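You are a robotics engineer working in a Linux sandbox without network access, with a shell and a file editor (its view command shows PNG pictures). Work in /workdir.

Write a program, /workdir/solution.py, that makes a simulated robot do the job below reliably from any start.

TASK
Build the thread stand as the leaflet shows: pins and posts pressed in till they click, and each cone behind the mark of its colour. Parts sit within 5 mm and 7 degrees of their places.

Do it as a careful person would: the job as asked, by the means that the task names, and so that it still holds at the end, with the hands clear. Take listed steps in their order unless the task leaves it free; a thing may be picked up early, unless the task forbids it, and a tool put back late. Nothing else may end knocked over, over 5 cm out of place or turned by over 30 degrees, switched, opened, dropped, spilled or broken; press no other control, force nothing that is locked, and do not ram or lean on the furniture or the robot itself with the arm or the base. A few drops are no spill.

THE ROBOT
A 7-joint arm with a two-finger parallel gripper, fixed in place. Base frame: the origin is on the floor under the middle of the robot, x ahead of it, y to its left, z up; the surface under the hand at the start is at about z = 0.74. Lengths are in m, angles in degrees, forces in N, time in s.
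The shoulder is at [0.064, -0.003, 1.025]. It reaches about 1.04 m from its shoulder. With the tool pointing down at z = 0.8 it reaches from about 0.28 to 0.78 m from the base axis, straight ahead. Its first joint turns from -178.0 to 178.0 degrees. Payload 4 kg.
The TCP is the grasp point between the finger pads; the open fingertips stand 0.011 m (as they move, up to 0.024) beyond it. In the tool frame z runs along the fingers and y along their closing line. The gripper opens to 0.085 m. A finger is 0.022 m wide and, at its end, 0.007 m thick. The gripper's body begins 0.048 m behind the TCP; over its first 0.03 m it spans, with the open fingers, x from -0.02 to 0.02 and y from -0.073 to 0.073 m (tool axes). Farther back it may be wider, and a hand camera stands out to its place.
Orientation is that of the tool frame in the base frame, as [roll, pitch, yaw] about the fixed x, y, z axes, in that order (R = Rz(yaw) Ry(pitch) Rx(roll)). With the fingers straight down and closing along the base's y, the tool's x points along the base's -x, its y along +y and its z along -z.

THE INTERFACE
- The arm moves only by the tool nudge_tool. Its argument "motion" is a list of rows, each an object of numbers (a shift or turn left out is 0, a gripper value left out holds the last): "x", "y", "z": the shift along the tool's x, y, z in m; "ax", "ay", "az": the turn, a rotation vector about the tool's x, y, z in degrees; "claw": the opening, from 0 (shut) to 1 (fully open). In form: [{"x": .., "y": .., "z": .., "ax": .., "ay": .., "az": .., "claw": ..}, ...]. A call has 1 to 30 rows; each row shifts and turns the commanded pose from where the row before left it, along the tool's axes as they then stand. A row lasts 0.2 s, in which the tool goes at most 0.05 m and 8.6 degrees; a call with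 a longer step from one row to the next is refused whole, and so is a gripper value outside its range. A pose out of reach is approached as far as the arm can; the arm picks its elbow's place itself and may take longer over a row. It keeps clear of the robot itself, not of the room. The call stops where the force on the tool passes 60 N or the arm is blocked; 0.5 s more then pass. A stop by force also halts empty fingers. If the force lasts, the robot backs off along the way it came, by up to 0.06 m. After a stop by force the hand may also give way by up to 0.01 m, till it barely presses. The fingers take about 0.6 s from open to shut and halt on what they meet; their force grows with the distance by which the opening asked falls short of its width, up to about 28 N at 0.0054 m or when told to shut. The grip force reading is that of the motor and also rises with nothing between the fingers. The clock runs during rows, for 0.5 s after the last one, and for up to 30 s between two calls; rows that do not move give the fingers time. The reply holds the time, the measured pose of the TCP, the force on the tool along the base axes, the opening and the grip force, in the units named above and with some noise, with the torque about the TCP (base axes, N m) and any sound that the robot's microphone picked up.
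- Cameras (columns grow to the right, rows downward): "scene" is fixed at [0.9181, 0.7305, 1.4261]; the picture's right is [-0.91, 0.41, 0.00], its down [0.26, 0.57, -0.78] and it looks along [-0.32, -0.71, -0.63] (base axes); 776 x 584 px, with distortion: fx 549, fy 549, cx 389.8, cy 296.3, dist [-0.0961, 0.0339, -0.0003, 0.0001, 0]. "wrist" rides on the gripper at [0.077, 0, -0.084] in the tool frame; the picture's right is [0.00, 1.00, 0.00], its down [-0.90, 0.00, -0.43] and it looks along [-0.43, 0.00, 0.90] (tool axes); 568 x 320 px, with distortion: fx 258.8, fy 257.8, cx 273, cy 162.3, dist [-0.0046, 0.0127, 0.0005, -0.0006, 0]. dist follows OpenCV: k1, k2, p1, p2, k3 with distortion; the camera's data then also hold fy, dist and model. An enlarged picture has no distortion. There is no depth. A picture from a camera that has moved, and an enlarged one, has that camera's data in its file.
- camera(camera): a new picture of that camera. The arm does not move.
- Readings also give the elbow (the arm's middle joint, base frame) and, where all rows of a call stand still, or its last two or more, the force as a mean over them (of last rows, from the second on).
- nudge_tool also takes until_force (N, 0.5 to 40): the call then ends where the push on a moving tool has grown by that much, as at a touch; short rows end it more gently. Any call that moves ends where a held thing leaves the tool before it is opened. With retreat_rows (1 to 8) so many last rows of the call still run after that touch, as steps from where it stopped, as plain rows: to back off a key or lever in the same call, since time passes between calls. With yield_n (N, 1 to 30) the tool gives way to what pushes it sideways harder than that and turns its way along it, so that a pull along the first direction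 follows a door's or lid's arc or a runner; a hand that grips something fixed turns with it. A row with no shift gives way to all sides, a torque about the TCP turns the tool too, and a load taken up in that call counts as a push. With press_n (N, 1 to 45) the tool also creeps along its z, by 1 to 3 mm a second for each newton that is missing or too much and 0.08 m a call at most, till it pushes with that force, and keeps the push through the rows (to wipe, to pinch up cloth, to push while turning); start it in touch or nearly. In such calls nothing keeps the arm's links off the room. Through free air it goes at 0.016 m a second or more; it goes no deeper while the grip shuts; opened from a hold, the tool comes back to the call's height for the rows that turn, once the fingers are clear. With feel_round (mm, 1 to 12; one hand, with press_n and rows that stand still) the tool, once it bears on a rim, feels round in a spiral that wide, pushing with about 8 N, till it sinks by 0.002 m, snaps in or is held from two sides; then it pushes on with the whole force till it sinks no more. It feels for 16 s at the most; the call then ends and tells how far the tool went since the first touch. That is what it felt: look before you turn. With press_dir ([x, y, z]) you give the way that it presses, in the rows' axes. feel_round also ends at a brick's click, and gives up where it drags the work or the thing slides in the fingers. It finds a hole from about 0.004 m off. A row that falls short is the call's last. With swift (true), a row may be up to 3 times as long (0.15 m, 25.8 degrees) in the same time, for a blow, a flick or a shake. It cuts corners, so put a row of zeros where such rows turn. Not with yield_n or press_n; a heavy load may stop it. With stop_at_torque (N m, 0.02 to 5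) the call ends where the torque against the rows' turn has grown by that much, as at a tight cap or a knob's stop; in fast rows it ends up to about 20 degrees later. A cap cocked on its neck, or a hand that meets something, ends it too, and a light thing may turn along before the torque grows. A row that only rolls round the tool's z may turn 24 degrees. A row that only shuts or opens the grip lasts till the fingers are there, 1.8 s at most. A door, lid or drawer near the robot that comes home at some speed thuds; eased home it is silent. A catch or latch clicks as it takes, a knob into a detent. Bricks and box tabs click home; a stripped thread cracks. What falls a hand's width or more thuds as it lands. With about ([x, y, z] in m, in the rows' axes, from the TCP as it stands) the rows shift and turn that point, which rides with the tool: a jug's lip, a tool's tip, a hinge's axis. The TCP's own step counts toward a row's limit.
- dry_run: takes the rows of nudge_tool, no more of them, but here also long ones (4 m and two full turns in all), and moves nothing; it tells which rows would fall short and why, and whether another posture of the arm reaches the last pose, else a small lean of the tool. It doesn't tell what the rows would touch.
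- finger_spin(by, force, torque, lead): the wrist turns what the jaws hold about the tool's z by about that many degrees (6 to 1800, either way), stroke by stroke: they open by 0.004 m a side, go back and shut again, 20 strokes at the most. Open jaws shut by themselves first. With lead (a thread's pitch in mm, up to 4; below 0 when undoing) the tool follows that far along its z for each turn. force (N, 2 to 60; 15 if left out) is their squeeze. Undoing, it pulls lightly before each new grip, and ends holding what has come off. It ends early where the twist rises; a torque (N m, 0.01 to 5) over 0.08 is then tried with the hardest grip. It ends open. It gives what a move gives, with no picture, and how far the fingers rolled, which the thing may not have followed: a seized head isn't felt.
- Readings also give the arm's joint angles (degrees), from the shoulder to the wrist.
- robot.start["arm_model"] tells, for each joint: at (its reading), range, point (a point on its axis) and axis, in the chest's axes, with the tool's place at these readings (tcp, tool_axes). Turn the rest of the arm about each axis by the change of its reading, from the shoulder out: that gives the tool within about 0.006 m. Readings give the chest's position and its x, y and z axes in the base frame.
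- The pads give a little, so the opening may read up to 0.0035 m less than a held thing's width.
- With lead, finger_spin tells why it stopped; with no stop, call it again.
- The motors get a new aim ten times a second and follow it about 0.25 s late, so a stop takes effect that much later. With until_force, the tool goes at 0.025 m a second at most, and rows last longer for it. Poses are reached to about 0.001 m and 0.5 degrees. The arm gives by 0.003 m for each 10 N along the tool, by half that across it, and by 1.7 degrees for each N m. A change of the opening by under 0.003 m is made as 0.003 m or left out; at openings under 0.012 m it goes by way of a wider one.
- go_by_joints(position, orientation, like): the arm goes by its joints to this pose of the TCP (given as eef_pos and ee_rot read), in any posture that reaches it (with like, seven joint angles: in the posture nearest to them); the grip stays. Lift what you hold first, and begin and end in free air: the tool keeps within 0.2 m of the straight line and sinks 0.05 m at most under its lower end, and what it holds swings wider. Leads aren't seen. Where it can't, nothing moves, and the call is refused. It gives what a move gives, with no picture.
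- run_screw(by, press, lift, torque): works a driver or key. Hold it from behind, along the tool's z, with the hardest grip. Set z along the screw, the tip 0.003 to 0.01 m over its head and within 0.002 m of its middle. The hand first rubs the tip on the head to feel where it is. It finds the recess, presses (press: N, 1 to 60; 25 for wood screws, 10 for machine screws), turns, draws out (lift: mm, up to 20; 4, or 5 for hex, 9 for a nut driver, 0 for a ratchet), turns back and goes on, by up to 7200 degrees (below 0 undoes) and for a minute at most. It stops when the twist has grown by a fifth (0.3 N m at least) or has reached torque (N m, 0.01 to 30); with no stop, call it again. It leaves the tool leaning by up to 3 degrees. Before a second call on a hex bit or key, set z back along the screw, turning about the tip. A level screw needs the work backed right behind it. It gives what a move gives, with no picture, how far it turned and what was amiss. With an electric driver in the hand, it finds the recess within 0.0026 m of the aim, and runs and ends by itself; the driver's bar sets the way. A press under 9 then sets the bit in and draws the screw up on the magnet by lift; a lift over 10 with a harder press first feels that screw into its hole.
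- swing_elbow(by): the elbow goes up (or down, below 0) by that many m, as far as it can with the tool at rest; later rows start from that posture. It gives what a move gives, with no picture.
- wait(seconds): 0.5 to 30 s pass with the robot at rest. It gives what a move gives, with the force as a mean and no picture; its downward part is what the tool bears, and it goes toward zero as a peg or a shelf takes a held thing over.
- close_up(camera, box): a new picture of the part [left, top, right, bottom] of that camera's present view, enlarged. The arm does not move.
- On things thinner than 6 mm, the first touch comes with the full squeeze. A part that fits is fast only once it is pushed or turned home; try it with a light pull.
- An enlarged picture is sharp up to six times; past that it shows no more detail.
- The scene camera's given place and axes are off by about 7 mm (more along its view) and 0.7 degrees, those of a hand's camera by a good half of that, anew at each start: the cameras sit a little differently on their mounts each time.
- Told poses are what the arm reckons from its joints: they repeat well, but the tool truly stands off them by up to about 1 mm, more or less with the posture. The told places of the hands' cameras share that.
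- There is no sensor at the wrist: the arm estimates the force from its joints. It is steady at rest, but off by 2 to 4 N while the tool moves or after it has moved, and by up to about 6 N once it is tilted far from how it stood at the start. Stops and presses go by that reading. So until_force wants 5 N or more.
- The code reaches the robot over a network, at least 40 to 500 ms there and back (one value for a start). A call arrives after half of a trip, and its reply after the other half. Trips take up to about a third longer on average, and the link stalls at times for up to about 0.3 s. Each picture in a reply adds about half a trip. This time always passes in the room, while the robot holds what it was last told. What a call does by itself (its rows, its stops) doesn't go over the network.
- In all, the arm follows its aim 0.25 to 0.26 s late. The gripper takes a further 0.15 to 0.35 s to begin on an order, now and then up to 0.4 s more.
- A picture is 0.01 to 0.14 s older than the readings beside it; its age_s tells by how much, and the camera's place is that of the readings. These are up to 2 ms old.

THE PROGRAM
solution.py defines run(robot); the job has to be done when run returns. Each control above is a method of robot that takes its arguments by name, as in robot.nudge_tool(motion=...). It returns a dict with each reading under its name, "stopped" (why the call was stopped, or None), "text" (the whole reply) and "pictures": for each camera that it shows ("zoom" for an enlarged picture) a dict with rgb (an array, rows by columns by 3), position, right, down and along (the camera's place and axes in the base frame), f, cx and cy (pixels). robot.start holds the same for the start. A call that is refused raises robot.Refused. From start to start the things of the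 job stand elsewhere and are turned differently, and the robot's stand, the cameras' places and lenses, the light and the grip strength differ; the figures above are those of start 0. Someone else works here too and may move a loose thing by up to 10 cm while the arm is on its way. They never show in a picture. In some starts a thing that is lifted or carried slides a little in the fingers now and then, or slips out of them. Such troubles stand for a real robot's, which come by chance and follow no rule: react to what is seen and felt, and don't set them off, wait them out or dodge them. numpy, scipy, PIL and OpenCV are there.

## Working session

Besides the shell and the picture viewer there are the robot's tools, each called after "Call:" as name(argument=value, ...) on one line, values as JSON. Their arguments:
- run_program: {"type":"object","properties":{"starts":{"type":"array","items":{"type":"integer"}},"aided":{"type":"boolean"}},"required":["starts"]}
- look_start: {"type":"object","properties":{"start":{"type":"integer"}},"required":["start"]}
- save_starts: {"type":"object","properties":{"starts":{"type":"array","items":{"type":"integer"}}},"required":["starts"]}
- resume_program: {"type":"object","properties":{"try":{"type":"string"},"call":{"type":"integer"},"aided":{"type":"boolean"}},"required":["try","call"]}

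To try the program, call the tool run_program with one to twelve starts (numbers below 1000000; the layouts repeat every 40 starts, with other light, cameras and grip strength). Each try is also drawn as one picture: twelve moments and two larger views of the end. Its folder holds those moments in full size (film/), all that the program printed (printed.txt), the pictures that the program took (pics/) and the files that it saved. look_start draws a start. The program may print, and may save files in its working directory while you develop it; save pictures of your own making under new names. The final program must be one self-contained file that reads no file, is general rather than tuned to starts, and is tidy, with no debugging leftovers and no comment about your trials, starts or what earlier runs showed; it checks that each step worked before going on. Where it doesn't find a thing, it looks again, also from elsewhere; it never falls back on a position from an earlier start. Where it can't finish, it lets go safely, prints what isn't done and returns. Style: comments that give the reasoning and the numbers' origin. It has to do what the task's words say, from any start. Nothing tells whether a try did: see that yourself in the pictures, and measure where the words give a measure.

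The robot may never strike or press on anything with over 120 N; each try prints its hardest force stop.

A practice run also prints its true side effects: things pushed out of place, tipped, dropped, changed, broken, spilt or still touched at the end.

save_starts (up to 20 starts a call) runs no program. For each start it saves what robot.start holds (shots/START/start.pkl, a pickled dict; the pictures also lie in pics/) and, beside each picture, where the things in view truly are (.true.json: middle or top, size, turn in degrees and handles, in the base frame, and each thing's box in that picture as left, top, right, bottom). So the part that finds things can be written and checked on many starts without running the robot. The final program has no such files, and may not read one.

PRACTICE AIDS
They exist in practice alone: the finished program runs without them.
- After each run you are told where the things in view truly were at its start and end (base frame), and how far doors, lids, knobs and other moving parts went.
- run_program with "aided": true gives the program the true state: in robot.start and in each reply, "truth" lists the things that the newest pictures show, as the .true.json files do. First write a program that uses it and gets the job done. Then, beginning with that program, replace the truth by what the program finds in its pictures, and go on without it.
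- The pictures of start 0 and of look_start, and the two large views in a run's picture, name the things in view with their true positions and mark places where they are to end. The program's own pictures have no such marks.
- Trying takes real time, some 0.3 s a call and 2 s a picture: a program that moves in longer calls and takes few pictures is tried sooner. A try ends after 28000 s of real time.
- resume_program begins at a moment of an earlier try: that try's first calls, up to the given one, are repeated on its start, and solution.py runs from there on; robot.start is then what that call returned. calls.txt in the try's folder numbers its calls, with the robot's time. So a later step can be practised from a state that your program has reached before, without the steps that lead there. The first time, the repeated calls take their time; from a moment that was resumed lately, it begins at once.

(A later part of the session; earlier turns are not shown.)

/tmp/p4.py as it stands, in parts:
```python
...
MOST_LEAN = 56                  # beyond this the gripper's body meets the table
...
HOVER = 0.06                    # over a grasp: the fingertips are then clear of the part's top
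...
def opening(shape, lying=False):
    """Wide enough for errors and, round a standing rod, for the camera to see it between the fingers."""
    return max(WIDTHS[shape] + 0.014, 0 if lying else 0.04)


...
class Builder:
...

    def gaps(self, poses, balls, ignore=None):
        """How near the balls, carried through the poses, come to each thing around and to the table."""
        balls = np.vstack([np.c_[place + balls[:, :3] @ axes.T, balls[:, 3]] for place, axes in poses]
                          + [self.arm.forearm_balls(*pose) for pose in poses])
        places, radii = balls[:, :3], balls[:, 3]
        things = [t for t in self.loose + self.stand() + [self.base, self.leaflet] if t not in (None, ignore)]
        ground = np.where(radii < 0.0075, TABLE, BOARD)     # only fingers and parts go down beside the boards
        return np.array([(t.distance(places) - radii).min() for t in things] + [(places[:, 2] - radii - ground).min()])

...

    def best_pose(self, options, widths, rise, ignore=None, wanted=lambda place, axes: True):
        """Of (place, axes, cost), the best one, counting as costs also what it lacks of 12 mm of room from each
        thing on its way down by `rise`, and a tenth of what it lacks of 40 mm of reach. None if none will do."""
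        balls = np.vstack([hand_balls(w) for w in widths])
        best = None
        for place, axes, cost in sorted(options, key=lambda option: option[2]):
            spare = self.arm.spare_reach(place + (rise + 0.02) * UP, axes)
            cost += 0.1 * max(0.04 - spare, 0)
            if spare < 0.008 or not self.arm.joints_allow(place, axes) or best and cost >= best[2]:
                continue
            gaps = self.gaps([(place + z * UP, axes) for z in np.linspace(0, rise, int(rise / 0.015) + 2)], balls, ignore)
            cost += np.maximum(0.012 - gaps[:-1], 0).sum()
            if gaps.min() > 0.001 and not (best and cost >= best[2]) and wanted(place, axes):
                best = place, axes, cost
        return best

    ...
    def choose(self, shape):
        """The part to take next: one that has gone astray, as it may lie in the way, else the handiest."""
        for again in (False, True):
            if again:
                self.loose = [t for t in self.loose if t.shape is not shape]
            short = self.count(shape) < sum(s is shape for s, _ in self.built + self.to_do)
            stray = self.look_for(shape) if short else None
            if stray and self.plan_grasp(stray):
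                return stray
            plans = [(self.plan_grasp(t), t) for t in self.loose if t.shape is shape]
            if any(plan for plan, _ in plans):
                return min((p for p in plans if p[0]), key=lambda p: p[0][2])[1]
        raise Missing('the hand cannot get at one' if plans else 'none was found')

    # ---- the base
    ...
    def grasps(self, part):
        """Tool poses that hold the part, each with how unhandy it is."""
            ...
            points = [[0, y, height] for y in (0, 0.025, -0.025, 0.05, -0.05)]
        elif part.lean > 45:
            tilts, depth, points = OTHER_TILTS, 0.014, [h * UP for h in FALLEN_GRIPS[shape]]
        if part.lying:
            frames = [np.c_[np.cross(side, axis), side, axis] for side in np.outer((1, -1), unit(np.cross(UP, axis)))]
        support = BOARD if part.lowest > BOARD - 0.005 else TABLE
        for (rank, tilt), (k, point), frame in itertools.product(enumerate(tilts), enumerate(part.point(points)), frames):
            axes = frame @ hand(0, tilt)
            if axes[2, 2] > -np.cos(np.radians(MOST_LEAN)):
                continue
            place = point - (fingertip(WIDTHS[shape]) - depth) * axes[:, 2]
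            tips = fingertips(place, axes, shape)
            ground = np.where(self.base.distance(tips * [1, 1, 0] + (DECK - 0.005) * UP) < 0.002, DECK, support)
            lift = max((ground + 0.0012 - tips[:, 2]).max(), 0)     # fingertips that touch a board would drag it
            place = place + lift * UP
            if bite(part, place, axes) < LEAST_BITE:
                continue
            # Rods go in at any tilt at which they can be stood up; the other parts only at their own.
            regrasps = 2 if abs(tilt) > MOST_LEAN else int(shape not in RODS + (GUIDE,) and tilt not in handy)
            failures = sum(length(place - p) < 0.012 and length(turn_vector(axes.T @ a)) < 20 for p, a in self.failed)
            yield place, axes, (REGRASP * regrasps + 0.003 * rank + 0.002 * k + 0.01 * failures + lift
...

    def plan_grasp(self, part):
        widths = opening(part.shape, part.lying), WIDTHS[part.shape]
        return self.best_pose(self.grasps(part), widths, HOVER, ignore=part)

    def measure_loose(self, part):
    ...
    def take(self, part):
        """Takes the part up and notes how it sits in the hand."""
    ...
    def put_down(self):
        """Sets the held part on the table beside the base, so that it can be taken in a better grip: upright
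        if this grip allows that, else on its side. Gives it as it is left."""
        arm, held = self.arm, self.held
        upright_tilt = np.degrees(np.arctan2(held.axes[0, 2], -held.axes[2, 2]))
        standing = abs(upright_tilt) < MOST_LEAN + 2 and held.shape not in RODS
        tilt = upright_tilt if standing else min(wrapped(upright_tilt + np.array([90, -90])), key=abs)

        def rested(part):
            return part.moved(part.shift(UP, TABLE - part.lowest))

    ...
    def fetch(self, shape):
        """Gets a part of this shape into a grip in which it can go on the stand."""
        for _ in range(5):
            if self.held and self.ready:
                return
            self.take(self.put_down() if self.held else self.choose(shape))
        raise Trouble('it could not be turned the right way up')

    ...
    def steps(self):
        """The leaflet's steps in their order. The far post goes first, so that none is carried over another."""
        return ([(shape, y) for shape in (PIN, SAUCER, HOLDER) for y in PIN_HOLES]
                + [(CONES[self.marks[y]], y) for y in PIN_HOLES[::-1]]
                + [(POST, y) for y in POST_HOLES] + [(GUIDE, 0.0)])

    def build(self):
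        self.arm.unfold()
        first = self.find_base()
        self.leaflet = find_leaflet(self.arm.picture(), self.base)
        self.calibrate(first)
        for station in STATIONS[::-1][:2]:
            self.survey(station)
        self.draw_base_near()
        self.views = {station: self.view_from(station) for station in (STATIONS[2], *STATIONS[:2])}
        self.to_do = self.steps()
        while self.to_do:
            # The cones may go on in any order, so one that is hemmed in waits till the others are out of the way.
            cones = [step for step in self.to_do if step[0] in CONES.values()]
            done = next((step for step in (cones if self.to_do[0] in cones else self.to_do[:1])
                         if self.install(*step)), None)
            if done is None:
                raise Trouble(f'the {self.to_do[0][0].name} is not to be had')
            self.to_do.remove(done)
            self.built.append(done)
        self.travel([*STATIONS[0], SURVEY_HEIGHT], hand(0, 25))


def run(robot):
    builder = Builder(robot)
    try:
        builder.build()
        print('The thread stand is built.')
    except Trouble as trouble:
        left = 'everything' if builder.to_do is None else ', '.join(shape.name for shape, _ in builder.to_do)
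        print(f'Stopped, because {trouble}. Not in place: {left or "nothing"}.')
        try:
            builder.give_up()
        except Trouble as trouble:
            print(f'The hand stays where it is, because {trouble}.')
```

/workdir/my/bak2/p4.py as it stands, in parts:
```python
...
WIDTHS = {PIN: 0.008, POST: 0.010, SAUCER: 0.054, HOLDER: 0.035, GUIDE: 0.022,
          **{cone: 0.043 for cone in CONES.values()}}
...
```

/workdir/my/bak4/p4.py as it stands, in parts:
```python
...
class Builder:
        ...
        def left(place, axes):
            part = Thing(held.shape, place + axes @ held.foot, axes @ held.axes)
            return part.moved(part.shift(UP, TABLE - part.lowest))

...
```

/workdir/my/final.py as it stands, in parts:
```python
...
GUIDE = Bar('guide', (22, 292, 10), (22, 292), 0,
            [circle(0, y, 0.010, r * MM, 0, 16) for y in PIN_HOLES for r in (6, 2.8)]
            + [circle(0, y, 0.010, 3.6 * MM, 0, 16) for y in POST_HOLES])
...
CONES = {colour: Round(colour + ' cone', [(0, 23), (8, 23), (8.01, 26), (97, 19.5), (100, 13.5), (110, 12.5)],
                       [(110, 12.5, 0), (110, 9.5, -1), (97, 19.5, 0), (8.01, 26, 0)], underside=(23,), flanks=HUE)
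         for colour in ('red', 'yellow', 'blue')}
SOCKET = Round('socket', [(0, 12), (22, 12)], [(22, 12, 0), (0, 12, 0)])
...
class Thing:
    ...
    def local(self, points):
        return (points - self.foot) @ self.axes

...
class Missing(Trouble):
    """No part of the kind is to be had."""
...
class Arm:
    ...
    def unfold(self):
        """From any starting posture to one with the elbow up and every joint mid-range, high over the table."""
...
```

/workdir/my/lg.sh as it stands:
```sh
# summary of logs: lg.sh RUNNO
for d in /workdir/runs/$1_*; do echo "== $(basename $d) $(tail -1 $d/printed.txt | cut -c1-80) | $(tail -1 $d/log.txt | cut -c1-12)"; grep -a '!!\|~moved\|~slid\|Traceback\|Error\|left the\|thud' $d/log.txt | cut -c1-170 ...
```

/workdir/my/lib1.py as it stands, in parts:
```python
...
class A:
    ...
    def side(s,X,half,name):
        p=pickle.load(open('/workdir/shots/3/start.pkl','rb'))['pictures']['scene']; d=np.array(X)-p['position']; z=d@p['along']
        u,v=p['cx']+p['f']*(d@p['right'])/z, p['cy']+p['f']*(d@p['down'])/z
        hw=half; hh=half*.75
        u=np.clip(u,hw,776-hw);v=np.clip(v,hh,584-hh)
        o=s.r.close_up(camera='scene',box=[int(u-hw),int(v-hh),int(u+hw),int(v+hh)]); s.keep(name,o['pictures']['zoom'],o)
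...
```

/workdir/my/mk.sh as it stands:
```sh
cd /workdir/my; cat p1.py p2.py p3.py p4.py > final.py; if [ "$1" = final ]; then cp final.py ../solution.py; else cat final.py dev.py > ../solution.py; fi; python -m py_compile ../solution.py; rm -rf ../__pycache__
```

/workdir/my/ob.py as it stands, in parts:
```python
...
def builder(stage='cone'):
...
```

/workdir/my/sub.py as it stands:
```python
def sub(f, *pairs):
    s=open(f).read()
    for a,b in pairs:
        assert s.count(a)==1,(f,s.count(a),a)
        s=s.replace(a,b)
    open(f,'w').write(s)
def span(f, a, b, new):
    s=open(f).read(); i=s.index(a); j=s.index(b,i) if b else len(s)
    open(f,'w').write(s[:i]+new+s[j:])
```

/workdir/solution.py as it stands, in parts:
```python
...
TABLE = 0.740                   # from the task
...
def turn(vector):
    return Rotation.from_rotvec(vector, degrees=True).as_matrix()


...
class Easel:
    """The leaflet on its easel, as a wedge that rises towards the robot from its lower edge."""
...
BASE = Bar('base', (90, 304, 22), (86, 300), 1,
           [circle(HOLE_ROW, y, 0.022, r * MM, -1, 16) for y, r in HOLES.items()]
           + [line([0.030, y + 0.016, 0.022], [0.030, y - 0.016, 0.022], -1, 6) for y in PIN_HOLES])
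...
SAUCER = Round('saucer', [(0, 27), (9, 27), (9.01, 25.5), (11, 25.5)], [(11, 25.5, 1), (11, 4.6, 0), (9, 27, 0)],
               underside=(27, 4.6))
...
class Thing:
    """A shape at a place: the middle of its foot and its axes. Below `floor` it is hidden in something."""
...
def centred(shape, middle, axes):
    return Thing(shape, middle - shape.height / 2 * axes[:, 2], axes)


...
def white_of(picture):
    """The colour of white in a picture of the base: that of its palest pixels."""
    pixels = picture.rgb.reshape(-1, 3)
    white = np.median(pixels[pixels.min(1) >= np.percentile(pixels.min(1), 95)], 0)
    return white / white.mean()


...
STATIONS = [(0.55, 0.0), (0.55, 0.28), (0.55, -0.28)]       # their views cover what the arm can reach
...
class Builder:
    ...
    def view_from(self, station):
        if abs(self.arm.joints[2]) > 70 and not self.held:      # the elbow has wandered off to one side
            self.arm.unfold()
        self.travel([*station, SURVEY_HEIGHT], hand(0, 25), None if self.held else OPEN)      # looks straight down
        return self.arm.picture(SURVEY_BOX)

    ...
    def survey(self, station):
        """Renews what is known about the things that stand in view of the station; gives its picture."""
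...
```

```bash
cd /workdir/my; cat > ed19.py <<'E'
from sub import sub as _s, span
sub = lambda f,a,b: _s(f,(a,b))
sub('p4.py',"def gaps(self, poses, balls, ignore=None):","def gaps(self, poses, balls, ignore=()):")
sub('p4.py',"if t not in (None, ignore)]","if t not in (None, *ignore)]")
sub('p4.py',"rise, ignore=None, wanted","rise, ignore=(), wanted")
sub('p4.py','''    def plan_grasp(self, part):
        widths = opening(part.shape, part.lying), WIDTHS[part.shape]
        return self.best_pose(self.grasps(part), widths, HOVER, ignore=part)
''','''    def plan_grasp(self, part, without=None):
        widths = opening(part.shape, part.lying), WIDTHS[part.shape]
        return self.best_pose(self.grasps(part), widths, HOVER, ignore=(part, without))
''')
sub('p4.py','''        """The part to take next: one that has gone astray, as it may lie in the way, else the handiest."""
''','''        """The part to take next: one that has gone astray, as it may lie in the way, else the handiest,
        else a neighbour that hems one in."""
''')
sub('p4.py','''        raise Missing('the hand cannot get at one' if plans else 'none was found')
''','''        fixed = (SOCKET, GUIDE) + (tuple(CONES.values()) if shape in CONES.values() else ())      # cones can wait
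        for (_, part), other in itertools.product(plans, self.loose):
            if other.shape not in fixed and self.plan_grasp(part, without=other) and self.plan_grasp(other):
                return other
        raise Missing('the hand cannot get at one' if plans else 'none was found')
''')
sub('p4.py','''        for _ in range(5):
            if self.held and self.ready:
                return
            self.take(self.put_down() if self.held else self.choose(shape))
''','''        for _ in range(6):
            if self.held and self.held.shape is shape and self.ready:
                return
            part = self.held and self.put_down()
            self.take(part if part and part.shape is shape else self.choose(shape))
''')
sub('p4.py','''        """Sets the held part on the table beside the base, so that it can be taken in a better grip: upright
        if this grip allows that, else on its side. Gives it as it is left."""''','''        """Sets the held part on the table beside the base, to be taken later or in a better grip: upright
        if this grip allows that, else on its side. Gives it as it is left."""''')
sub('p4.py','''            if axes[2, 2] > -np.cos(np.radians(MOST_LEAN)):
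                continue
''','''            if axes[2, 2] > -np.cos(np.radians(MOST_LEAN)):
                continue
            if -MOST_LEAN < tilt < -45 and part.local(point)[2] < 0.04:     # stood up, the camera would meet the table
                continue
''')
E
python ed19.py; cat dev.py | head -150
```

```text
# ======== DEV ONLY ========
import pickle, time, traceback, os, sys
np.set_printoptions(precision=4, suppress=True, linewidth=200)
_L = open('log.txt', 'w'); _S = dict(n=0, truth=[], t=0, pic=0, calls=0)
def _log(*a): print('%5.0f c%d' % (_S['t'], _S['calls']), *a, file=_L, flush=True)
_SH = {'spool pin': PIN, 'tall post': POST, 'felted saucer': SAUCER, 'cone holder': HOLDER, 'thread guide': GUIDE, 'thread stand base': BASE, **{c + ' overlocker cone': s for c, s in CONES.items()}}
class _Spy:
    def __init__(s, r): s.r = r; s.start = r.start; s.Refused = r.Refused
    def __getattr__(s, k):
        def f(**a):
            due = _S.get('drop')
            if due is not None and k == 'nudge_tool' and not a.get('until_force') and _S['t'] + 0.2 * len(a['motion']) > due:
                n = max(int((due - _S['t']) / 0.2), 0); _S['drop'] = None; w = min((_S['b'].arm.width + 0.008) / OPEN, 1)
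                rows = a['motion'][:n] + [dict(r, claw=w) for r in a['motion'][n:n + 3]]
                s.r.nudge_tool(motion=rows); o = dict(s.r.nudge_tool(motion=[{'claw': 0}]), stopped='INJECTED: the held thing left the tool'); _S['calls'] += 1
            else: o = getattr(s.r, k)(**a)
            _S['calls'] += 1
            _S['t'] = o.get('t', _S['t']); _S['truth'] = o.get('truth', _S['truth'])
            _S['j'] = o.get('joint angles', _S.get('j'))
            for th in o.get('truth', []):
                key = th['name']; c = np.array(th['centre']); old = _S.setdefault('pos', {}).setdefault(key, [])
                if not any(length(c - q) < 0.008 for q in old):
                    old.append(c); b = _S.get('b')
                    if _S['calls'] > 25 and (key != 'thread stand base' or _S['calls'] > 37) and not (b and b.held and b.held.shape is _SH.get(key)) and key in _SH: _log('   ~moved', key, c, 'tilt', th['tilt'], 'tcp', b.arm.place if b else '')
            h = [l for l in o['text'].split('\n') if l.startswith('heard')]
            if (o.get('stopped') or h) and 'eef_pos' in o: _log('   .', 'touch' if 'changed by as much' in (o['stopped'] or '') else (o['stopped'] or '')[:90], h or '', o['eef_pos'], 'F', o['contact_force'], 'w', o['width'])
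            return o
        return f
def _err(t):
    c = t.point(t.shape.height / 2 * UP)
    T = [k for k in _S['truth'] if _SH.get(k['name']) is t.shape]
    if not T: return ''
    k = min(T, key=lambda k: length(c - k['centre']))
    return 'err %s tilt %s' % (((c - k['centre']) * 1e3).round(1), k['tilt'])
_fit = fit
def fit(thing, pictures, freedoms, swept=2):
    t, q = _fit(thing, pictures, freedoms, swept); who = sys._getframe(1).f_code.co_name
    if who not in ('find_mount', 'measure_fallen', 'measure_lying_rod', 'near', 'measure_in_hand') and sys._getframe(2).f_code.co_name not in ('find_mount', '<dictcomp>'):
        _S['n'] += 1
        _log(' f%d' % _S['n'], who, t.shape.name, 'q %.2f' % q, t.foot, 'd', ((t.top - thing.top) * 1e3).round(1), 'lean %.1f' % t.lean, _err(t))
        p = pictures[-1]; im = np.ascontiguousarray(np.clip(p.rgb, 0, 255).astype(np.uint8)[:, :, ::-1])
        for u in p.outline(t)[1]: cv2.circle(im, tuple(int(v * 16) for v in u), 10, (255, 0, 255), -1, cv2.LINE_AA, 4)
        os.makedirs('f', exist_ok=True); cv2.imwrite('f/%d.jpg' % _S['n'], im)
        pickle.dump((thing.shape.name, thing.foot, thing.axes, thing.floor, np.array(freedoms), swept, [(p.data, p.mount_, p.white_, p.blockers) for p in pictures[-1:]], _S['truth'], who), open('f/%d.pkl' % _S['n'], 'wb'))
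    return t, q
_pi = Picture.__init__
def _pinit(s, data, mount=np.zeros(6), white=np.ones(3)): _pi(s, data, mount, white); s.data, s.mount_, s.white_ = data, mount, white
Picture.__init__ = _pinit
def _wrap(name, show=lambda b, r: ''):
    f = getattr(Builder, name)
    def g(b, *a, **k):
        t0 = time.process_time(); _S['b'] = b
        try: r = f(b, *a, **k)
        except Trouble as e:
            if not getattr(e, 'seen', 0): _log('!!', name, e, b.arm.place, _S['j']); e.seen = 1
            raise
        _log(name, *[getattr(x, 'name', x) for x in a if not callable(x) and not isinstance(x, (Picture, Thing))][:2], show(b, r), 'cpu %.1f' % (time.process_time() - t0)); return r
    setattr(Builder, name, g)
_wrap('install', lambda b, r: _S['j']); _wrap('calibrate', lambda b, r: (b.arm.mount, b.marks, b.leaflet.foot)); _wrap('draw_base_near', lambda b, r: b.base.foot)
_wrap('survey', lambda b, r: ' '.join('%s(%.0f,%.0f)' % (t.shape.name[:3], *t.foot[:2] * 1e3) for t in b.loose))
_wrap('take', lambda b, r: '%s yaw %.0f t0 %.0f w %.4f %s' % (b.ready, yaw_of(b.arm.axes), np.degrees(np.arctan2(b.held.axes[0, 2], -b.held.axes[2, 2])), b.arm.width, _S['j'])); _wrap('put_down', lambda b, r: (r.middle, round(r.lean), round(yaw_of(b.arm.axes)), _S['j'])); _wrap('look_for', lambda b, r: r and r.middle)
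_mh = measure_in_hand
def measure_in_hand(t, p, pads, ac):
    s, q = _mh(t, p, pads, ac); _S['n'] += 1; d = (s.point(t.local(pads)) - pads) @ np.c_[np.cross(ac, UP), ac, UP] * 1e3; tw = np.degrees(np.arccos(min(1, s.axes[:, 2] @ t.axes[:, 2])))
    _log(' h%d' % _S['n'], 'held', t.shape.name, 'q %.2f' % q, d.round(1), 'twist %.1f' % tw, '~slid' if length(d) > 3.5 or q < .5 else '', _err(s))
    pickle.dump((t.shape.name, t.foot, t.axes, pads, ac, (p.data, p.mount_, p.white_, p.blockers), _S['truth']), open('f/h%d.pkl' % _S['n'], 'wb'))
    im = np.ascontiguousarray(np.clip(p.rgb, 0, 255).astype(np.uint8)[:, :, ::-1])
    for u in p.outline(s)[1]: cv2.circle(im, tuple(int(v * 16) for v in u), 10, (255, 0, 255), -1, cv2.LINE_AA, 4)
    cv2.imwrite('f/%d.jpg' % _S['n'], im)
    return s, q
_ex = Builder.examine; _mf = measure_fallen
def measure_fallen(g, pictures):
    t, q = _mf(g, pictures); _S['ex'].append((q, t, pictures)); return t, q
def _examine(b, guesses):
    _S['ex'] = []; r = _ex(b, guesses); pictures = _S['ex'][-1][2]; _S['n'] += 1
    q, t, _ = max(_S['ex'][len(guesses):] or _S['ex'], key=lambda e: e[0])
    _log(' e%d' % _S['n'], 'examine', t.shape.name, bool(r[1] > .45), ' '.join('%.2f' % e[0] for e in _S['ex'][len(guesses):] or _S['ex']), len(pictures), t.middle, 'lean %.0f' % t.lean, _err(t))
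    pickle.dump((t.shape.name, [(g.foot, g.axes) for g in guesses], [(p.data, p.mount_, p.white_, p.blockers) for p in pictures], _S['truth']), open('f/e%d.pkl' % _S['n'], 'wb'))
    return r
Builder.examine = _examine
_wrap('examine_rod', lambda b, r: r[0] and '%s %.2f %s lean %.0f %s' % (r[1] > .45, r[1], r[0].middle, r[0].lean, _err(r[0])))
_wrap('gauge', lambda b, r: '~slid %s' % b.held.foot); _wrap('insert', lambda b, r: 'yaw %.0f %s' % (bearing(b.arm.axes[:, 0]), _err(b.carried())))
_grip = Arm.grip; _DROPS = {}; _RNG = np.random.default_rng()
def _g(arm, width):
    _grip(arm, width); b = _S.get('b'); _S['drop'] = None
    if width == 0 and b and b.to_do:
        name = b.to_do[0][0].name.split()[-1]; c = _S.setdefault('cnt', {}); c[name] = c.get(name, 0) + 1
        if c[name] in _DROPS.get(name, ()): _S['drop'] = _S['t'] + _RNG.uniform(1.0, 7.0)
Arm.grip = _g
_print = print
def print(*a, **k):
    if k or a[0][:3] in ('The', 'Sto', 'Tra'): _print(*a, **k)
_run = run
def run(robot):
    try: _run(_Spy(robot))
    except Exception: traceback.print_exc(file=_L); _L.flush(); print(traceback.format_exc()[-500:])
```

```bash
cd /workdir/my; sh mk.sh; python smoke.py; echo "_DROPS.update(saucer=(2,))" >> ../solution.py; tail -2 ../solution.py
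```

```text
Stopped, because the base was not found. Not in place: everything.
    except Exception: traceback.print_exc(file=_L); _L.flush(); print(traceback.format_exc()[-500:])
_DROPS.update(saucer=(2,))
```

Call:
run_program(starts=[27,16,8], aided=true)

```text
start 27: the program ran to its end; ended at 736 s after 456 calls; force stops 0; side effects: none; picture: runs/037_start27/film.png
truly, at the start (base frame, m): thread stand base middle [0.75, -0.01, 0.751], turned 90.0 degrees; felted saucer middle [0.75, -0.225, 0.753], turned 90.0 degrees; cone holder middle [0.75, 0.247, 0.768], turned 90.0 degrees; red overlocker cone middle [0.66, 0.327, 0.803], turned 90.0 degrees; felted saucer middle [0.66, -0.225, 0.753], turned 90.0 degrees; cone holder middle [0.66, 0.247, 0.768], turned 90.0 degrees; yellow overlocker cone middle [0.57, 0.327, 0.803], turned 90.0 degrees; felted saucer middle [0.57, -0.225, 0.753], turned 90.0 degrees; cone holder middle [0.57, 0.247, 0.768], turned 90.0 degrees; blue overlocker cone middle [0.75, 0.327, 0.803], turned 90.0 degrees; thread guide middle [0.66, -0.365, 0.761], turned 180.0 degrees; spool pin middle [0.75, 0.187, 0.81], turned 90.0 degrees; spool pin middle [0.66, 0.187, 0.81], turned 90.0 degrees; spool pin middle [0.57, 0.187, 0.81], turned 90.0 degrees; tall post middle [0.69, -0.305, 0.864], turned 90.0 degrees; tall post middle [0.59, -0.305, 0.864], turned 90.0 degrees
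truly, at the end (base frame, m): thread stand base middle [0.685, -0.01, 0.751], turned 90.0 degrees; felted saucer middle [0.682, 0.068, 0.767], turned 105.0 degrees; red overlocker cone middle [0.681, -0.089, 0.828], turned 60.0 degrees; felted saucer middle [0.681, -0.009, 0.767], turned 15.0 degrees; cone holder middle [0.682, -0.009, 0.793], turned 60.0 degrees; yellow overlocker cone middle [0.682, -0.009, 0.828], turned 50.0 degrees; felted saucer middle [0.68, -0.089, 0.767], turned 140.0 degrees; blue overlocker cone middle [0.682, 0.069, 0.828], turned 40.0 degrees; thread guide middle [0.681, -0.009, 0.968], turned 90.0 degrees; spool pin middle [0.682, -0.01, 0.811], turned 75.0 degrees; spool pin middle [0.682, 0.069, 0.811], turned 75.0 degrees; spool pin middle [0.68, -0.088, 0.811], turned 75.0 degrees; tall post middle [0.68, -0.145, 0.865], turned 120.0 degrees; tall post middle [0.682, 0.125, 0.865], turned 120.0 degrees; thread stand leaflet middle [0.391, -0.009, 0.873], turned 90.0 degrees
The thread stand is built.

start 16: the program ran to its end; ended at 746 s after 452 calls; force stops 0; side effects: none; picture: runs/037_start16/film.png
truly, at the start (base frame, m): thread stand base middle [0.75, -0.01, 0.751], turned 90.0 degrees; felted saucer middle [0.75, -0.225, 0.753], turned 90.0 degrees; cone holder middle [0.75, 0.247, 0.768], turned 90.0 degrees; red overlocker cone middle [0.66, 0.327, 0.803], turned 90.0 degrees; felted saucer middle [0.66, -0.225, 0.753], turned 90.0 degrees; cone holder middle [0.66, 0.247, 0.768], turned 90.0 degrees; yellow overlocker cone middle [0.57, 0.327, 0.803], turned 90.0 degrees; felted saucer middle [0.57, -0.225, 0.753], turned 90.0 degrees; cone holder middle [0.57, 0.247, 0.768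], turned 90.0 degrees; blue overlocker cone middle [0.75, 0.327, 0.803], turned 90.0 degrees; thread guide middle [0.66, -0.365, 0.761], turned 180.0 degrees; spool pin middle [0.75, 0.187, 0.81], turned 90.0 degrees; spool pin middle [0.66, 0.187, 0.81], turned 90.0 degrees; spool pin middle [0.57, 0.187, 0.81], turned 90.0 degrees; tall post middle [0.69, -0.305, 0.864], turned 90.0 degrees; tall post middle [0.59, -0.305, 0.864], turned 90.0 degrees
truly, at the end (base frame, m): thread stand base middle [0.684, -0.01, 0.751], turned 90.0 degrees; felted saucer middle [0.68, 0.067, 0.767], turned 105.0 degrees; red overlocker cone middle [0.68, -0.09, 0.828], turned 62.0 degrees; felted saucer middle [0.681, -0.01, 0.767], turned 105.0 degrees; cone holder middle [0.679, -0.01, 0.793], turned 59.0 degrees; yellow overlocker cone middle [0.679, -0.01, 0.828], turned 49.0 degrees; felted saucer middle [0.68, -0.089, 0.767], turned 140.0 degrees; blue overlocker cone middle [0.681, 0.069, 0.828], turned 45.0 degrees; thread guide middle [0.679, -0.01, 0.968], turned 90.0 degrees; spool pin middle [0.68, -0.01, 0.811], turned 75.0 degrees; spool pin middle [0.681, 0.068, 0.811], turned 75.0 degrees; spool pin middle [0.68, -0.089, 0.811], turned 74.0 degrees; tall post middle [0.68, -0.145, 0.865], turned 120.0 degrees; tall post middle [0.681, 0.125, 0.865], turned 126.0 degrees; thread stand leaflet middle [0.391, -0.017, 0.873], turned 89.0 degrees
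The thread stand is built.

start 8: the program ran to its end; ended at 924 s after 540 calls; force stops 0; side effects: none; picture: runs/037_start8/film.png
truly, at the start (base frame, m): thread stand base middle [0.772, -0.009, 0.751], turned 88.0 degrees; felted saucer middle [0.75, -0.225, 0.753], turned 90.0 degrees; cone holder middle [0.75, 0.247, 0.768], turned 90.0 degrees; red overlocker cone middle [0.66, 0.327, 0.803], turned 90.0 degrees; felted saucer middle [0.66, -0.225, 0.753], turned 90.0 degrees; cone holder middle [0.66, 0.247, 0.768], turned 90.0 degrees; yellow overlocker cone middle [0.57, 0.327, 0.803], turned 90.0 degrees; felted saucer middle [0.57, -0.225, 0.753], turned 90.0 degrees; cone holder middle [0.57, 0.247, 0.768], turned 90.0 degrees; blue overlocker cone middle [0.75, 0.327, 0.803], turned 90.0 degrees; thread guide middle [0.66, -0.365, 0.761], turned 180.0 degrees; spool pin middle [0.75, 0.187, 0.81], turned 90.0 degrees; spool pin middle [0.66, 0.187, 0.81], turned 90.0 degrees; spool pin middle [0.57, 0.187, 0.81], turned 90.0 degrees; tall post middle [0.69, -0.305, 0.864], turned 90.0 degrees; tall post middle [0.59, -0.305, 0.864], turned 90.0 degrees
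truly, at the end (base frame, m): thread stand base middle [0.689, -0.008, 0.751], turned 90.0 degrees; felted saucer middle [0.686, 0.07, 0.767], turned 106.0 degrees; red overlocker cone middle [0.685, -0.087, 0.828], turned 60.0 degrees; felted saucer middle [0.686, -0.008, 0.767], turned 165.0 degrees; cone holder middle [0.686, -0.009, 0.793], turned 60.0 degrees; yellow overlocker cone middle [0.686, -0.009, 0.828], turned 50.0 degrees; felted saucer middle [0.684, -0.086, 0.767], turned 140.0 degrees; blue overlocker cone middle [0.685, 0.07, 0.828], turned 130.0 degrees; thread guide middle [0.685, -0.009, 0.968], turned 89.0 degrees; spool pin middle [0.686, -0.009, 0.811], turned 75.0 degrees; spool pin middle [0.686, 0.07, 0.811], turned 75.0 degrees; spool pin middle [0.684, -0.086, 0.811], turned 75.0 degrees; tall post middle [0.684, -0.143, 0.865], turned 119.0 degrees; tall post middle [0.686, 0.127, 0.865], turned 119.0 degrees; thread stand leaflet middle [0.387, -0.004, 0.873], turned 90.0 degrees
The thread stand is built.
```

```bash
cd /workdir/my; sh lg.sh 037; grep -E "put_down|take (True|False)|look_for" ../runs/037_start27/log.txt | cut -c1-170 | tail -16
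```

```text
== 037_start16 The thread stand is built. |   744 c451 i
  267 c167    . INJECTED: the held thing left the tool  [0.656, -0.224, 0.8688] F [-1.4, -0.6, 1.1] w 0.0
  267 c167 !! insert it slipped out of the fingers [ 0.656  -0.224   0.8688] [-38.3, 40.9, -25.1, 95.8, 39.1, 19.5, -26.0]
  502 c303  h90 held red cone q 0.97 [-3.2 -0.3 -6. ] twist 0.9 ~slid err [ 0.2 -0.4  0.5] tilt 1
  585 c353  h102 held blue cone q 0.91 [-3.  -0.1 -5.4] twist 0.8 ~slid err [ 0.4 -0.1  0.3] tilt 1
== 037_start27 The thread stand is built. |   733 c455 i
  260 c168    . INJECTED: the held thing left the tool  [0.6374, -0.01, 0.9314] F [0.3, -0.1, 1.5] w 0.0
  260 c168 !! insert it slipped out of the fingers [ 0.6374 -0.01    0.9314] [-22.3, 29.3, -29.8, 103.9, 38.1, 23.7, -31.9]
== 037_start8 The thread stand is built. |   922 c539 i
  265 c168    . INJECTED: the held thing left the tool  [0.6556, -0.2252, 0.8065] F [0.8, -0.8, -0.4] w 0.0
  265 c168 !! take it slipped out of the fingers [ 0.6556 -0.2252  0.8065] [-35.5, 46.6, -20.3, 97.9, 53.4, 11.9, -40.3]
  306 c189    . stopped in row 5: the held thing left the tool; the commanded pose is now the measured one ['heard: thud'] [0.6462, -0.1356, 0.9301] F [2.1, 0.5, 0.0] w 0
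  306 c189 !! insert it slipped out of the fingers [ 0.6462 -0.1356  0.9301] [-39.3, 34.3, -37.8, 99.0, 43.7, 27.7, -31.8]
  619 c372    . stopped in row 6: the held thing left the tool; the commanded pose is now the measured one  [0.6989, 0.2121, 0.918] F [3.3, 0.8, -0.2] w 0.0
  619 c372 !! insert it slipped out of the fingers [0.6989 0.2121 0.918 ] [2.0, 45.1, -36.1, 77.8, 46.9, 46.4, -45.8]
  723 c417  h114 held blue cone q 0.97 [ 2.6 -0.1 -8.2] twist 1.2 ~slid err [-0.9  0.4  1. ] tilt 2
  845 c492  h135 held post q 0.67 [  0.3  -0.2 -18.8] twist 0.1 ~slid err [-0.8 -0.5 -0.2] tilt 0
  855 c498 gauge -0.135 ~slid [-0.0769  0.0003  0.2067] cpu 1.3
  131 c79 take True yaw 15 t0 15 w 0.0074 [1.1, 57.8, -37.0, 54.3, 36.2, 61.6, -18.0] cpu 0.7
  172 c109 take True yaw 15 t0 15 w 0.0074 [-3.0, 37.2, -37.2, 97.1, 37.6, 41.9, -36.7] cpu 0.7
  213 c140 take True yaw -15 t0 30 w 0.0519 [-30.8, 54.4, -21.8, 78.9, 39.1, 22.3, -25.8] cpu 0.4
  253 c165 take True yaw -15 t0 30 w 0.0519 [-32.3, 45.7, -15.4, 98.3, 43.0, 9.4, -31.5] cpu 0.4
  289 c186 look_for saucer [ 0.621  -0.018   0.7574] cpu 5.4
  306 c194 take True yaw 76 t0 40 w 0.0523 [-65.2, 78.2, -68.8, 101.6, 37.9, 23.9, 88.7] cpu 0.9
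  347 c217 take True yaw -30 t0 30 w 0.0538 [-19.3, 37.9, 3.2, 115.8, -34.6, -4.4, 26.3] cpu 0.4
  385 c239 take True yaw 30 t0 30 w 0.0347 [20.1, 38.1, -5.4, 113.1, -10.2, -0.9, 17.2] cpu 0.4
  421 c263 take True yaw 30 t0 30 w 0.0347 [16.8, 44.6, -4.5, 96.3, -13.2, 10.0, 23.2] cpu 0.4
  461 c287 take True yaw 30 t0 30 w 0.0347 [15.0, 52.7, -3.4, 76.6, -10.9, 21.7, 23.1] cpu 0.4
  503 c312 take True yaw 30 t0 25 w 0.0452 [30.0, 44.7, 3.6, 81.2, -6.9, 29.5, 7.3] cpu 0.6
  547 c335 take True yaw 30 t0 25 w 0.0449 [37.9, 36.5, 6.9, 99.0, -7.7, 19.6, 3.4] cpu 0.6
  585 c358 take True yaw 30 t0 25 w 0.0452 [26.5, 54.7, 5.7, 59.5, -11.0, 41.2, 12.4] cpu 0.6
  624 c382 take True yaw -30 t0 20 w 0.0101 [-14.7, 31.4, 25.4, 80.9, -18.9, 51.3, 13.7] cpu 0.8
  666 c410 take True yaw -30 t0 20 w 0.0101 [-15.4, 43.0, 22.0, 59.6, -17.1, 59.6, 5.1] cpu 0.8
  706 c440 take True yaw 0 t0 15 w 0.0218 [-31.6, 57.0, 8.9, 60.4, -20.6, 52.2, 47.0] cpu 0.3
```

```bash
cd /workdir/my; cat > ed20.py <<'E'
from sub import sub as _s, span
sub = lambda f,a,b: _s(f,(a,b))
sub('p4.py','''    def build(self):
        self.arm.unfold()
''','''    def prepare(self):
        """Finds the base and the parts, and brings the base within reach."""
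        self.arm.unfold()
''')
sub('p4.py','''STATIONS[:2])}
        self.to_do = self.steps()
        while self.to_do:
''','''STATIONS[:2])}
        self.to_do = self.steps()

    def build(self):
        while self.to_do:
''')
sub('p4.py','''    try:
        builder.build()
''','''    try:
        builder.prepare()
        builder.build()
''')
E
python ed20.py; for r in 036_start27 036_start16; do grep -E "calibrate|draw_base" ../runs/$r/log.txt | cut -c1-250; done; sed -n '300,312p' ../runs/036_start27/calls.txt | cut -c1-140; sed -n '163,170p' ../runs/036_start16/calls.txt | cut -c1-140; grep -n "\.build()\|Builder.build\|def build" xp*.py smoke.py dev.py
```

```text
   29 c15  f3 calibrate base q 0.81 [ 0.7509 -0.0104  0.74  ] d [ 2.9 -0.5  0. ] lean 0.0 err [ 0.9 -0.4  0. ] tilt 0
   29 c15 calibrate (array([-0.0004, -0.0019, -0.0026,  0.0007,  0.0034, -0.0049]), {-0.078: 'red', 0.0: 'yellow', 0.078: 'blue'}, array([0.49, 0.  , 0.74])) cpu 3.6
   70 c38 draw_base_near [ 0.6865 -0.0101  0.74  ] cpu 0.2
   29 c15  f3 calibrate base q 0.73 [ 0.75   -0.0109  0.74  ] d [-4.1  2.   0. ] lean 0.0 err [-0.  -0.9  0. ] tilt 0
   29 c15 calibrate (array([-0.0008,  0.0012,  0.0025, -0.0022, -0.0013, -0.002 ]), {-0.078: 'red', 0.0: 'yellow', 0.078: 'blue'}, array([0.4941, 0.    , 0.74  ])) cpu 3.5
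   72 c37 draw_base_near [ 0.6848 -0.0105  0.74  ] cpu 0.2
300 478.9 s nudge_tool
301 484.9 s nudge_tool
302 486.0 s nudge_tool
303 487.3 s nudge_tool
304 489.8 s nudge_tool
305 490.9 s nudge_tool
306 491.1 s close_up
307 494.5 s nudge_tool
308 494.7 s close_up
309 498.5 s nudge_tool
310 498.6 s close_up
311 501.6 s nudge_tool
312 501.8 s close_up
163 267.1 s nudge_tool
164 268.9 s nudge_tool
165 270.5 s nudge_tool
166 272.4 s nudge_tool
167 275.0 s nudge_tool
168 275.2 s close_up
169 279.2 s nudge_tool
170 279.5 s close_up
xp1.py:26:Builder.build = _build
```

```bash
cd /workdir/my; cat > xp5.py <<'E'

def _prep(b):
    arm = b.arm; late = arm.robot.start['t'] > 400; _S['b'] = b
    arm.unfold()
    b.base = Thing(BASE, [0.6866 if late else 0.685, -0.0101, TABLE]); b.leaflet = Thing(Easel(), [0.49 if late else 0.494, 0, TABLE])
    arm.mount = np.array([-0.0004, -0.0019, -0.0026, 0.0007, 0.0034, -0.0049] if late else [-0.0008, 0.0012, 0.0025, -0.0022, -0.0013, -0.002])
    b.marks = {-0.078: 'red', 0.0: 'yellow', 0.078: 'blue'}; b.to_do = b.steps()
    for _ in range(8 if late else 4): b.built.append(b.to_do.pop(0))
    arm.white = white_of(b.view_from(STATIONS[0]))
    for s in STATIONS[::-1][:2]: b.survey(s)
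    b.views = {s: b.view_from(s) for s in (STATIONS[2], *STATIONS[:2])}
    if not late:
        b.loose.append(centred(SAUCER, np.array([0.653, -0.2065, 0.7535]), turn(180 * X)))
        b.to_do = b.to_do[:2]
Builder.prepare = _prep
E
sh mk.sh; python smoke.py; cat xp5.py >> ../solution.py
```

```text
Stopped, because the base was not found. Not in place: everything.
```

Call:
resume_program(try="036_start27", call=307, aided=true)

```text
start 27: the program ran to its end; ended at 862 s after 223 calls; force stops 0; side effects: none; picture: runs/038_start27/film.png
truly, at the start (base frame, m): thread stand base middle [0.75, -0.01, 0.751], turned 90.0 degrees; felted saucer middle [0.75, -0.225, 0.753], turned 90.0 degrees; cone holder middle [0.75, 0.247, 0.768], turned 90.0 degrees; red overlocker cone middle [0.66, 0.327, 0.803], turned 90.0 degrees; felted saucer middle [0.66, -0.225, 0.753], turned 90.0 degrees; cone holder middle [0.66, 0.247, 0.768], turned 90.0 degrees; yellow overlocker cone middle [0.57, 0.327, 0.803], turned 90.0 degrees; felted saucer middle [0.57, -0.225, 0.753], turned 90.0 degrees; cone holder middle [0.57, 0.247, 0.768], turned 90.0 degrees; blue overlocker cone middle [0.75, 0.327, 0.803], turned 90.0 degrees; thread guide middle [0.66, -0.365, 0.761], turned 180.0 degrees; spool pin middle [0.75, 0.187, 0.81], turned 90.0 degrees; spool pin middle [0.66, 0.187, 0.81], turned 90.0 degrees; spool pin middle [0.57, 0.187, 0.81], turned 90.0 degrees; tall post middle [0.69, -0.305, 0.864], turned 90.0 degrees; tall post middle [0.59, -0.305, 0.864], turned 90.0 degrees
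truly, at the end (base frame, m): thread stand base middle [0.685, -0.01, 0.751], turned 90.0 degrees; felted saucer middle [0.682, 0.068, 0.767], turned 105.0 degrees; red overlocker cone middle [0.683, -0.089, 0.828], turned 60.0 degrees; felted saucer middle [0.682, -0.01, 0.767], turned 105.0 degrees; cone holder middle [0.683, -0.01, 0.793], turned 15.0 degrees; yellow overlocker cone middle [0.683, -0.01, 0.828], turned 49.0 degrees; felted saucer middle [0.683, -0.088, 0.767], turned 140.0 degrees; blue overlocker cone middle [0.682, 0.068, 0.828], turned 50.0 degrees; thread guide middle [0.682, -0.01, 0.968], turned 90.0 degrees; spool pin middle [0.682, -0.01, 0.811], turned 75.0 degrees; spool pin middle [0.681, 0.068, 0.811], turned 75.0 degrees; spool pin middle [0.682, -0.088, 0.811], turned 75.0 degrees; tall post middle [0.682, -0.145, 0.865], turned 120.0 degrees; tall post middle [0.681, 0.125, 0.865], turned 120.0 degrees; thread stand leaflet middle [0.391, -0.009, 0.873], turned 90.0 degrees
The thread stand is built.
```

Call:
resume_program(try="036_start16", call=167, aided=true)

```text
start 16: the program ran to its end; ended at 477 s after 99 calls; force stops 0; side effects: none; picture: runs/039_start16/film.png
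truly, at the start (base frame, m): thread stand base middle [0.75, -0.01, 0.751], turned 90.0 degrees; felted saucer middle [0.75, -0.225, 0.753], turned 90.0 degrees; cone holder middle [0.75, 0.247, 0.768], turned 90.0 degrees; red overlocker cone middle [0.66, 0.327, 0.803], turned 90.0 degrees; felted saucer middle [0.66, -0.225, 0.753], turned 90.0 degrees; cone holder middle [0.66, 0.247, 0.768], turned 90.0 degrees; yellow overlocker cone middle [0.57, 0.327, 0.803], turned 90.0 degrees; felted saucer middle [0.57, -0.225, 0.753], turned 90.0 degrees; cone holder middle [0.57, 0.247, 0.768], turned 90.0 degrees; blue overlocker cone middle [0.75, 0.327, 0.803], turned 90.0 degrees; thread guide middle [0.66, -0.365, 0.761], turned 180.0 degrees; spool pin middle [0.75, 0.187, 0.81], turned 90.0 degrees; spool pin middle [0.66, 0.187, 0.81], turned 90.0 degrees; spool pin middle [0.57, 0.187, 0.81], turned 90.0 degrees; tall post middle [0.69, -0.305, 0.864], turned 90.0 degrees; tall post middle [0.59, -0.305, 0.864], turned 90.0 degrees
truly, at the end (base frame, m): thread stand base middle [0.685, -0.01, 0.751], turned 90.0 degrees; felted saucer middle [0.682, 0.067, 0.767], turned 105.0 degrees; cone holder middle [0.75, 0.247, 0.768], turned 90.0 degrees; red overlocker cone middle [0.66, 0.327, 0.803], turned 90.0 degrees; felted saucer middle [0.679, -0.088, 0.767], turned 21.0 degrees; cone holder middle [0.66, 0.247, 0.768], turned 90.0 degrees; yellow overlocker cone middle [0.57, 0.327, 0.803], turned 90.0 degrees; felted saucer middle [0.68, -0.01, 0.767], turned 120.0 degrees; cone holder middle [0.57, 0.247, 0.768], turned 90.0 degrees; blue overlocker cone middle [0.75, 0.327, 0.803], turned 90.0 degrees; thread guide middle [0.661, -0.365, 0.761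], turned 180.0 degrees; spool pin middle [0.68, -0.01, 0.811], turned 75.0 degrees; spool pin middle [0.681, 0.067, 0.811], turned 75.0 degrees; spool pin middle [0.68, -0.088, 0.811], turned 75.0 degrees; tall post middle [0.692, -0.305, 0.864], turned 90.0 degrees; tall post middle [0.592, -0.304, 0.864], turned 90.0 degrees
The thread stand is built.
```

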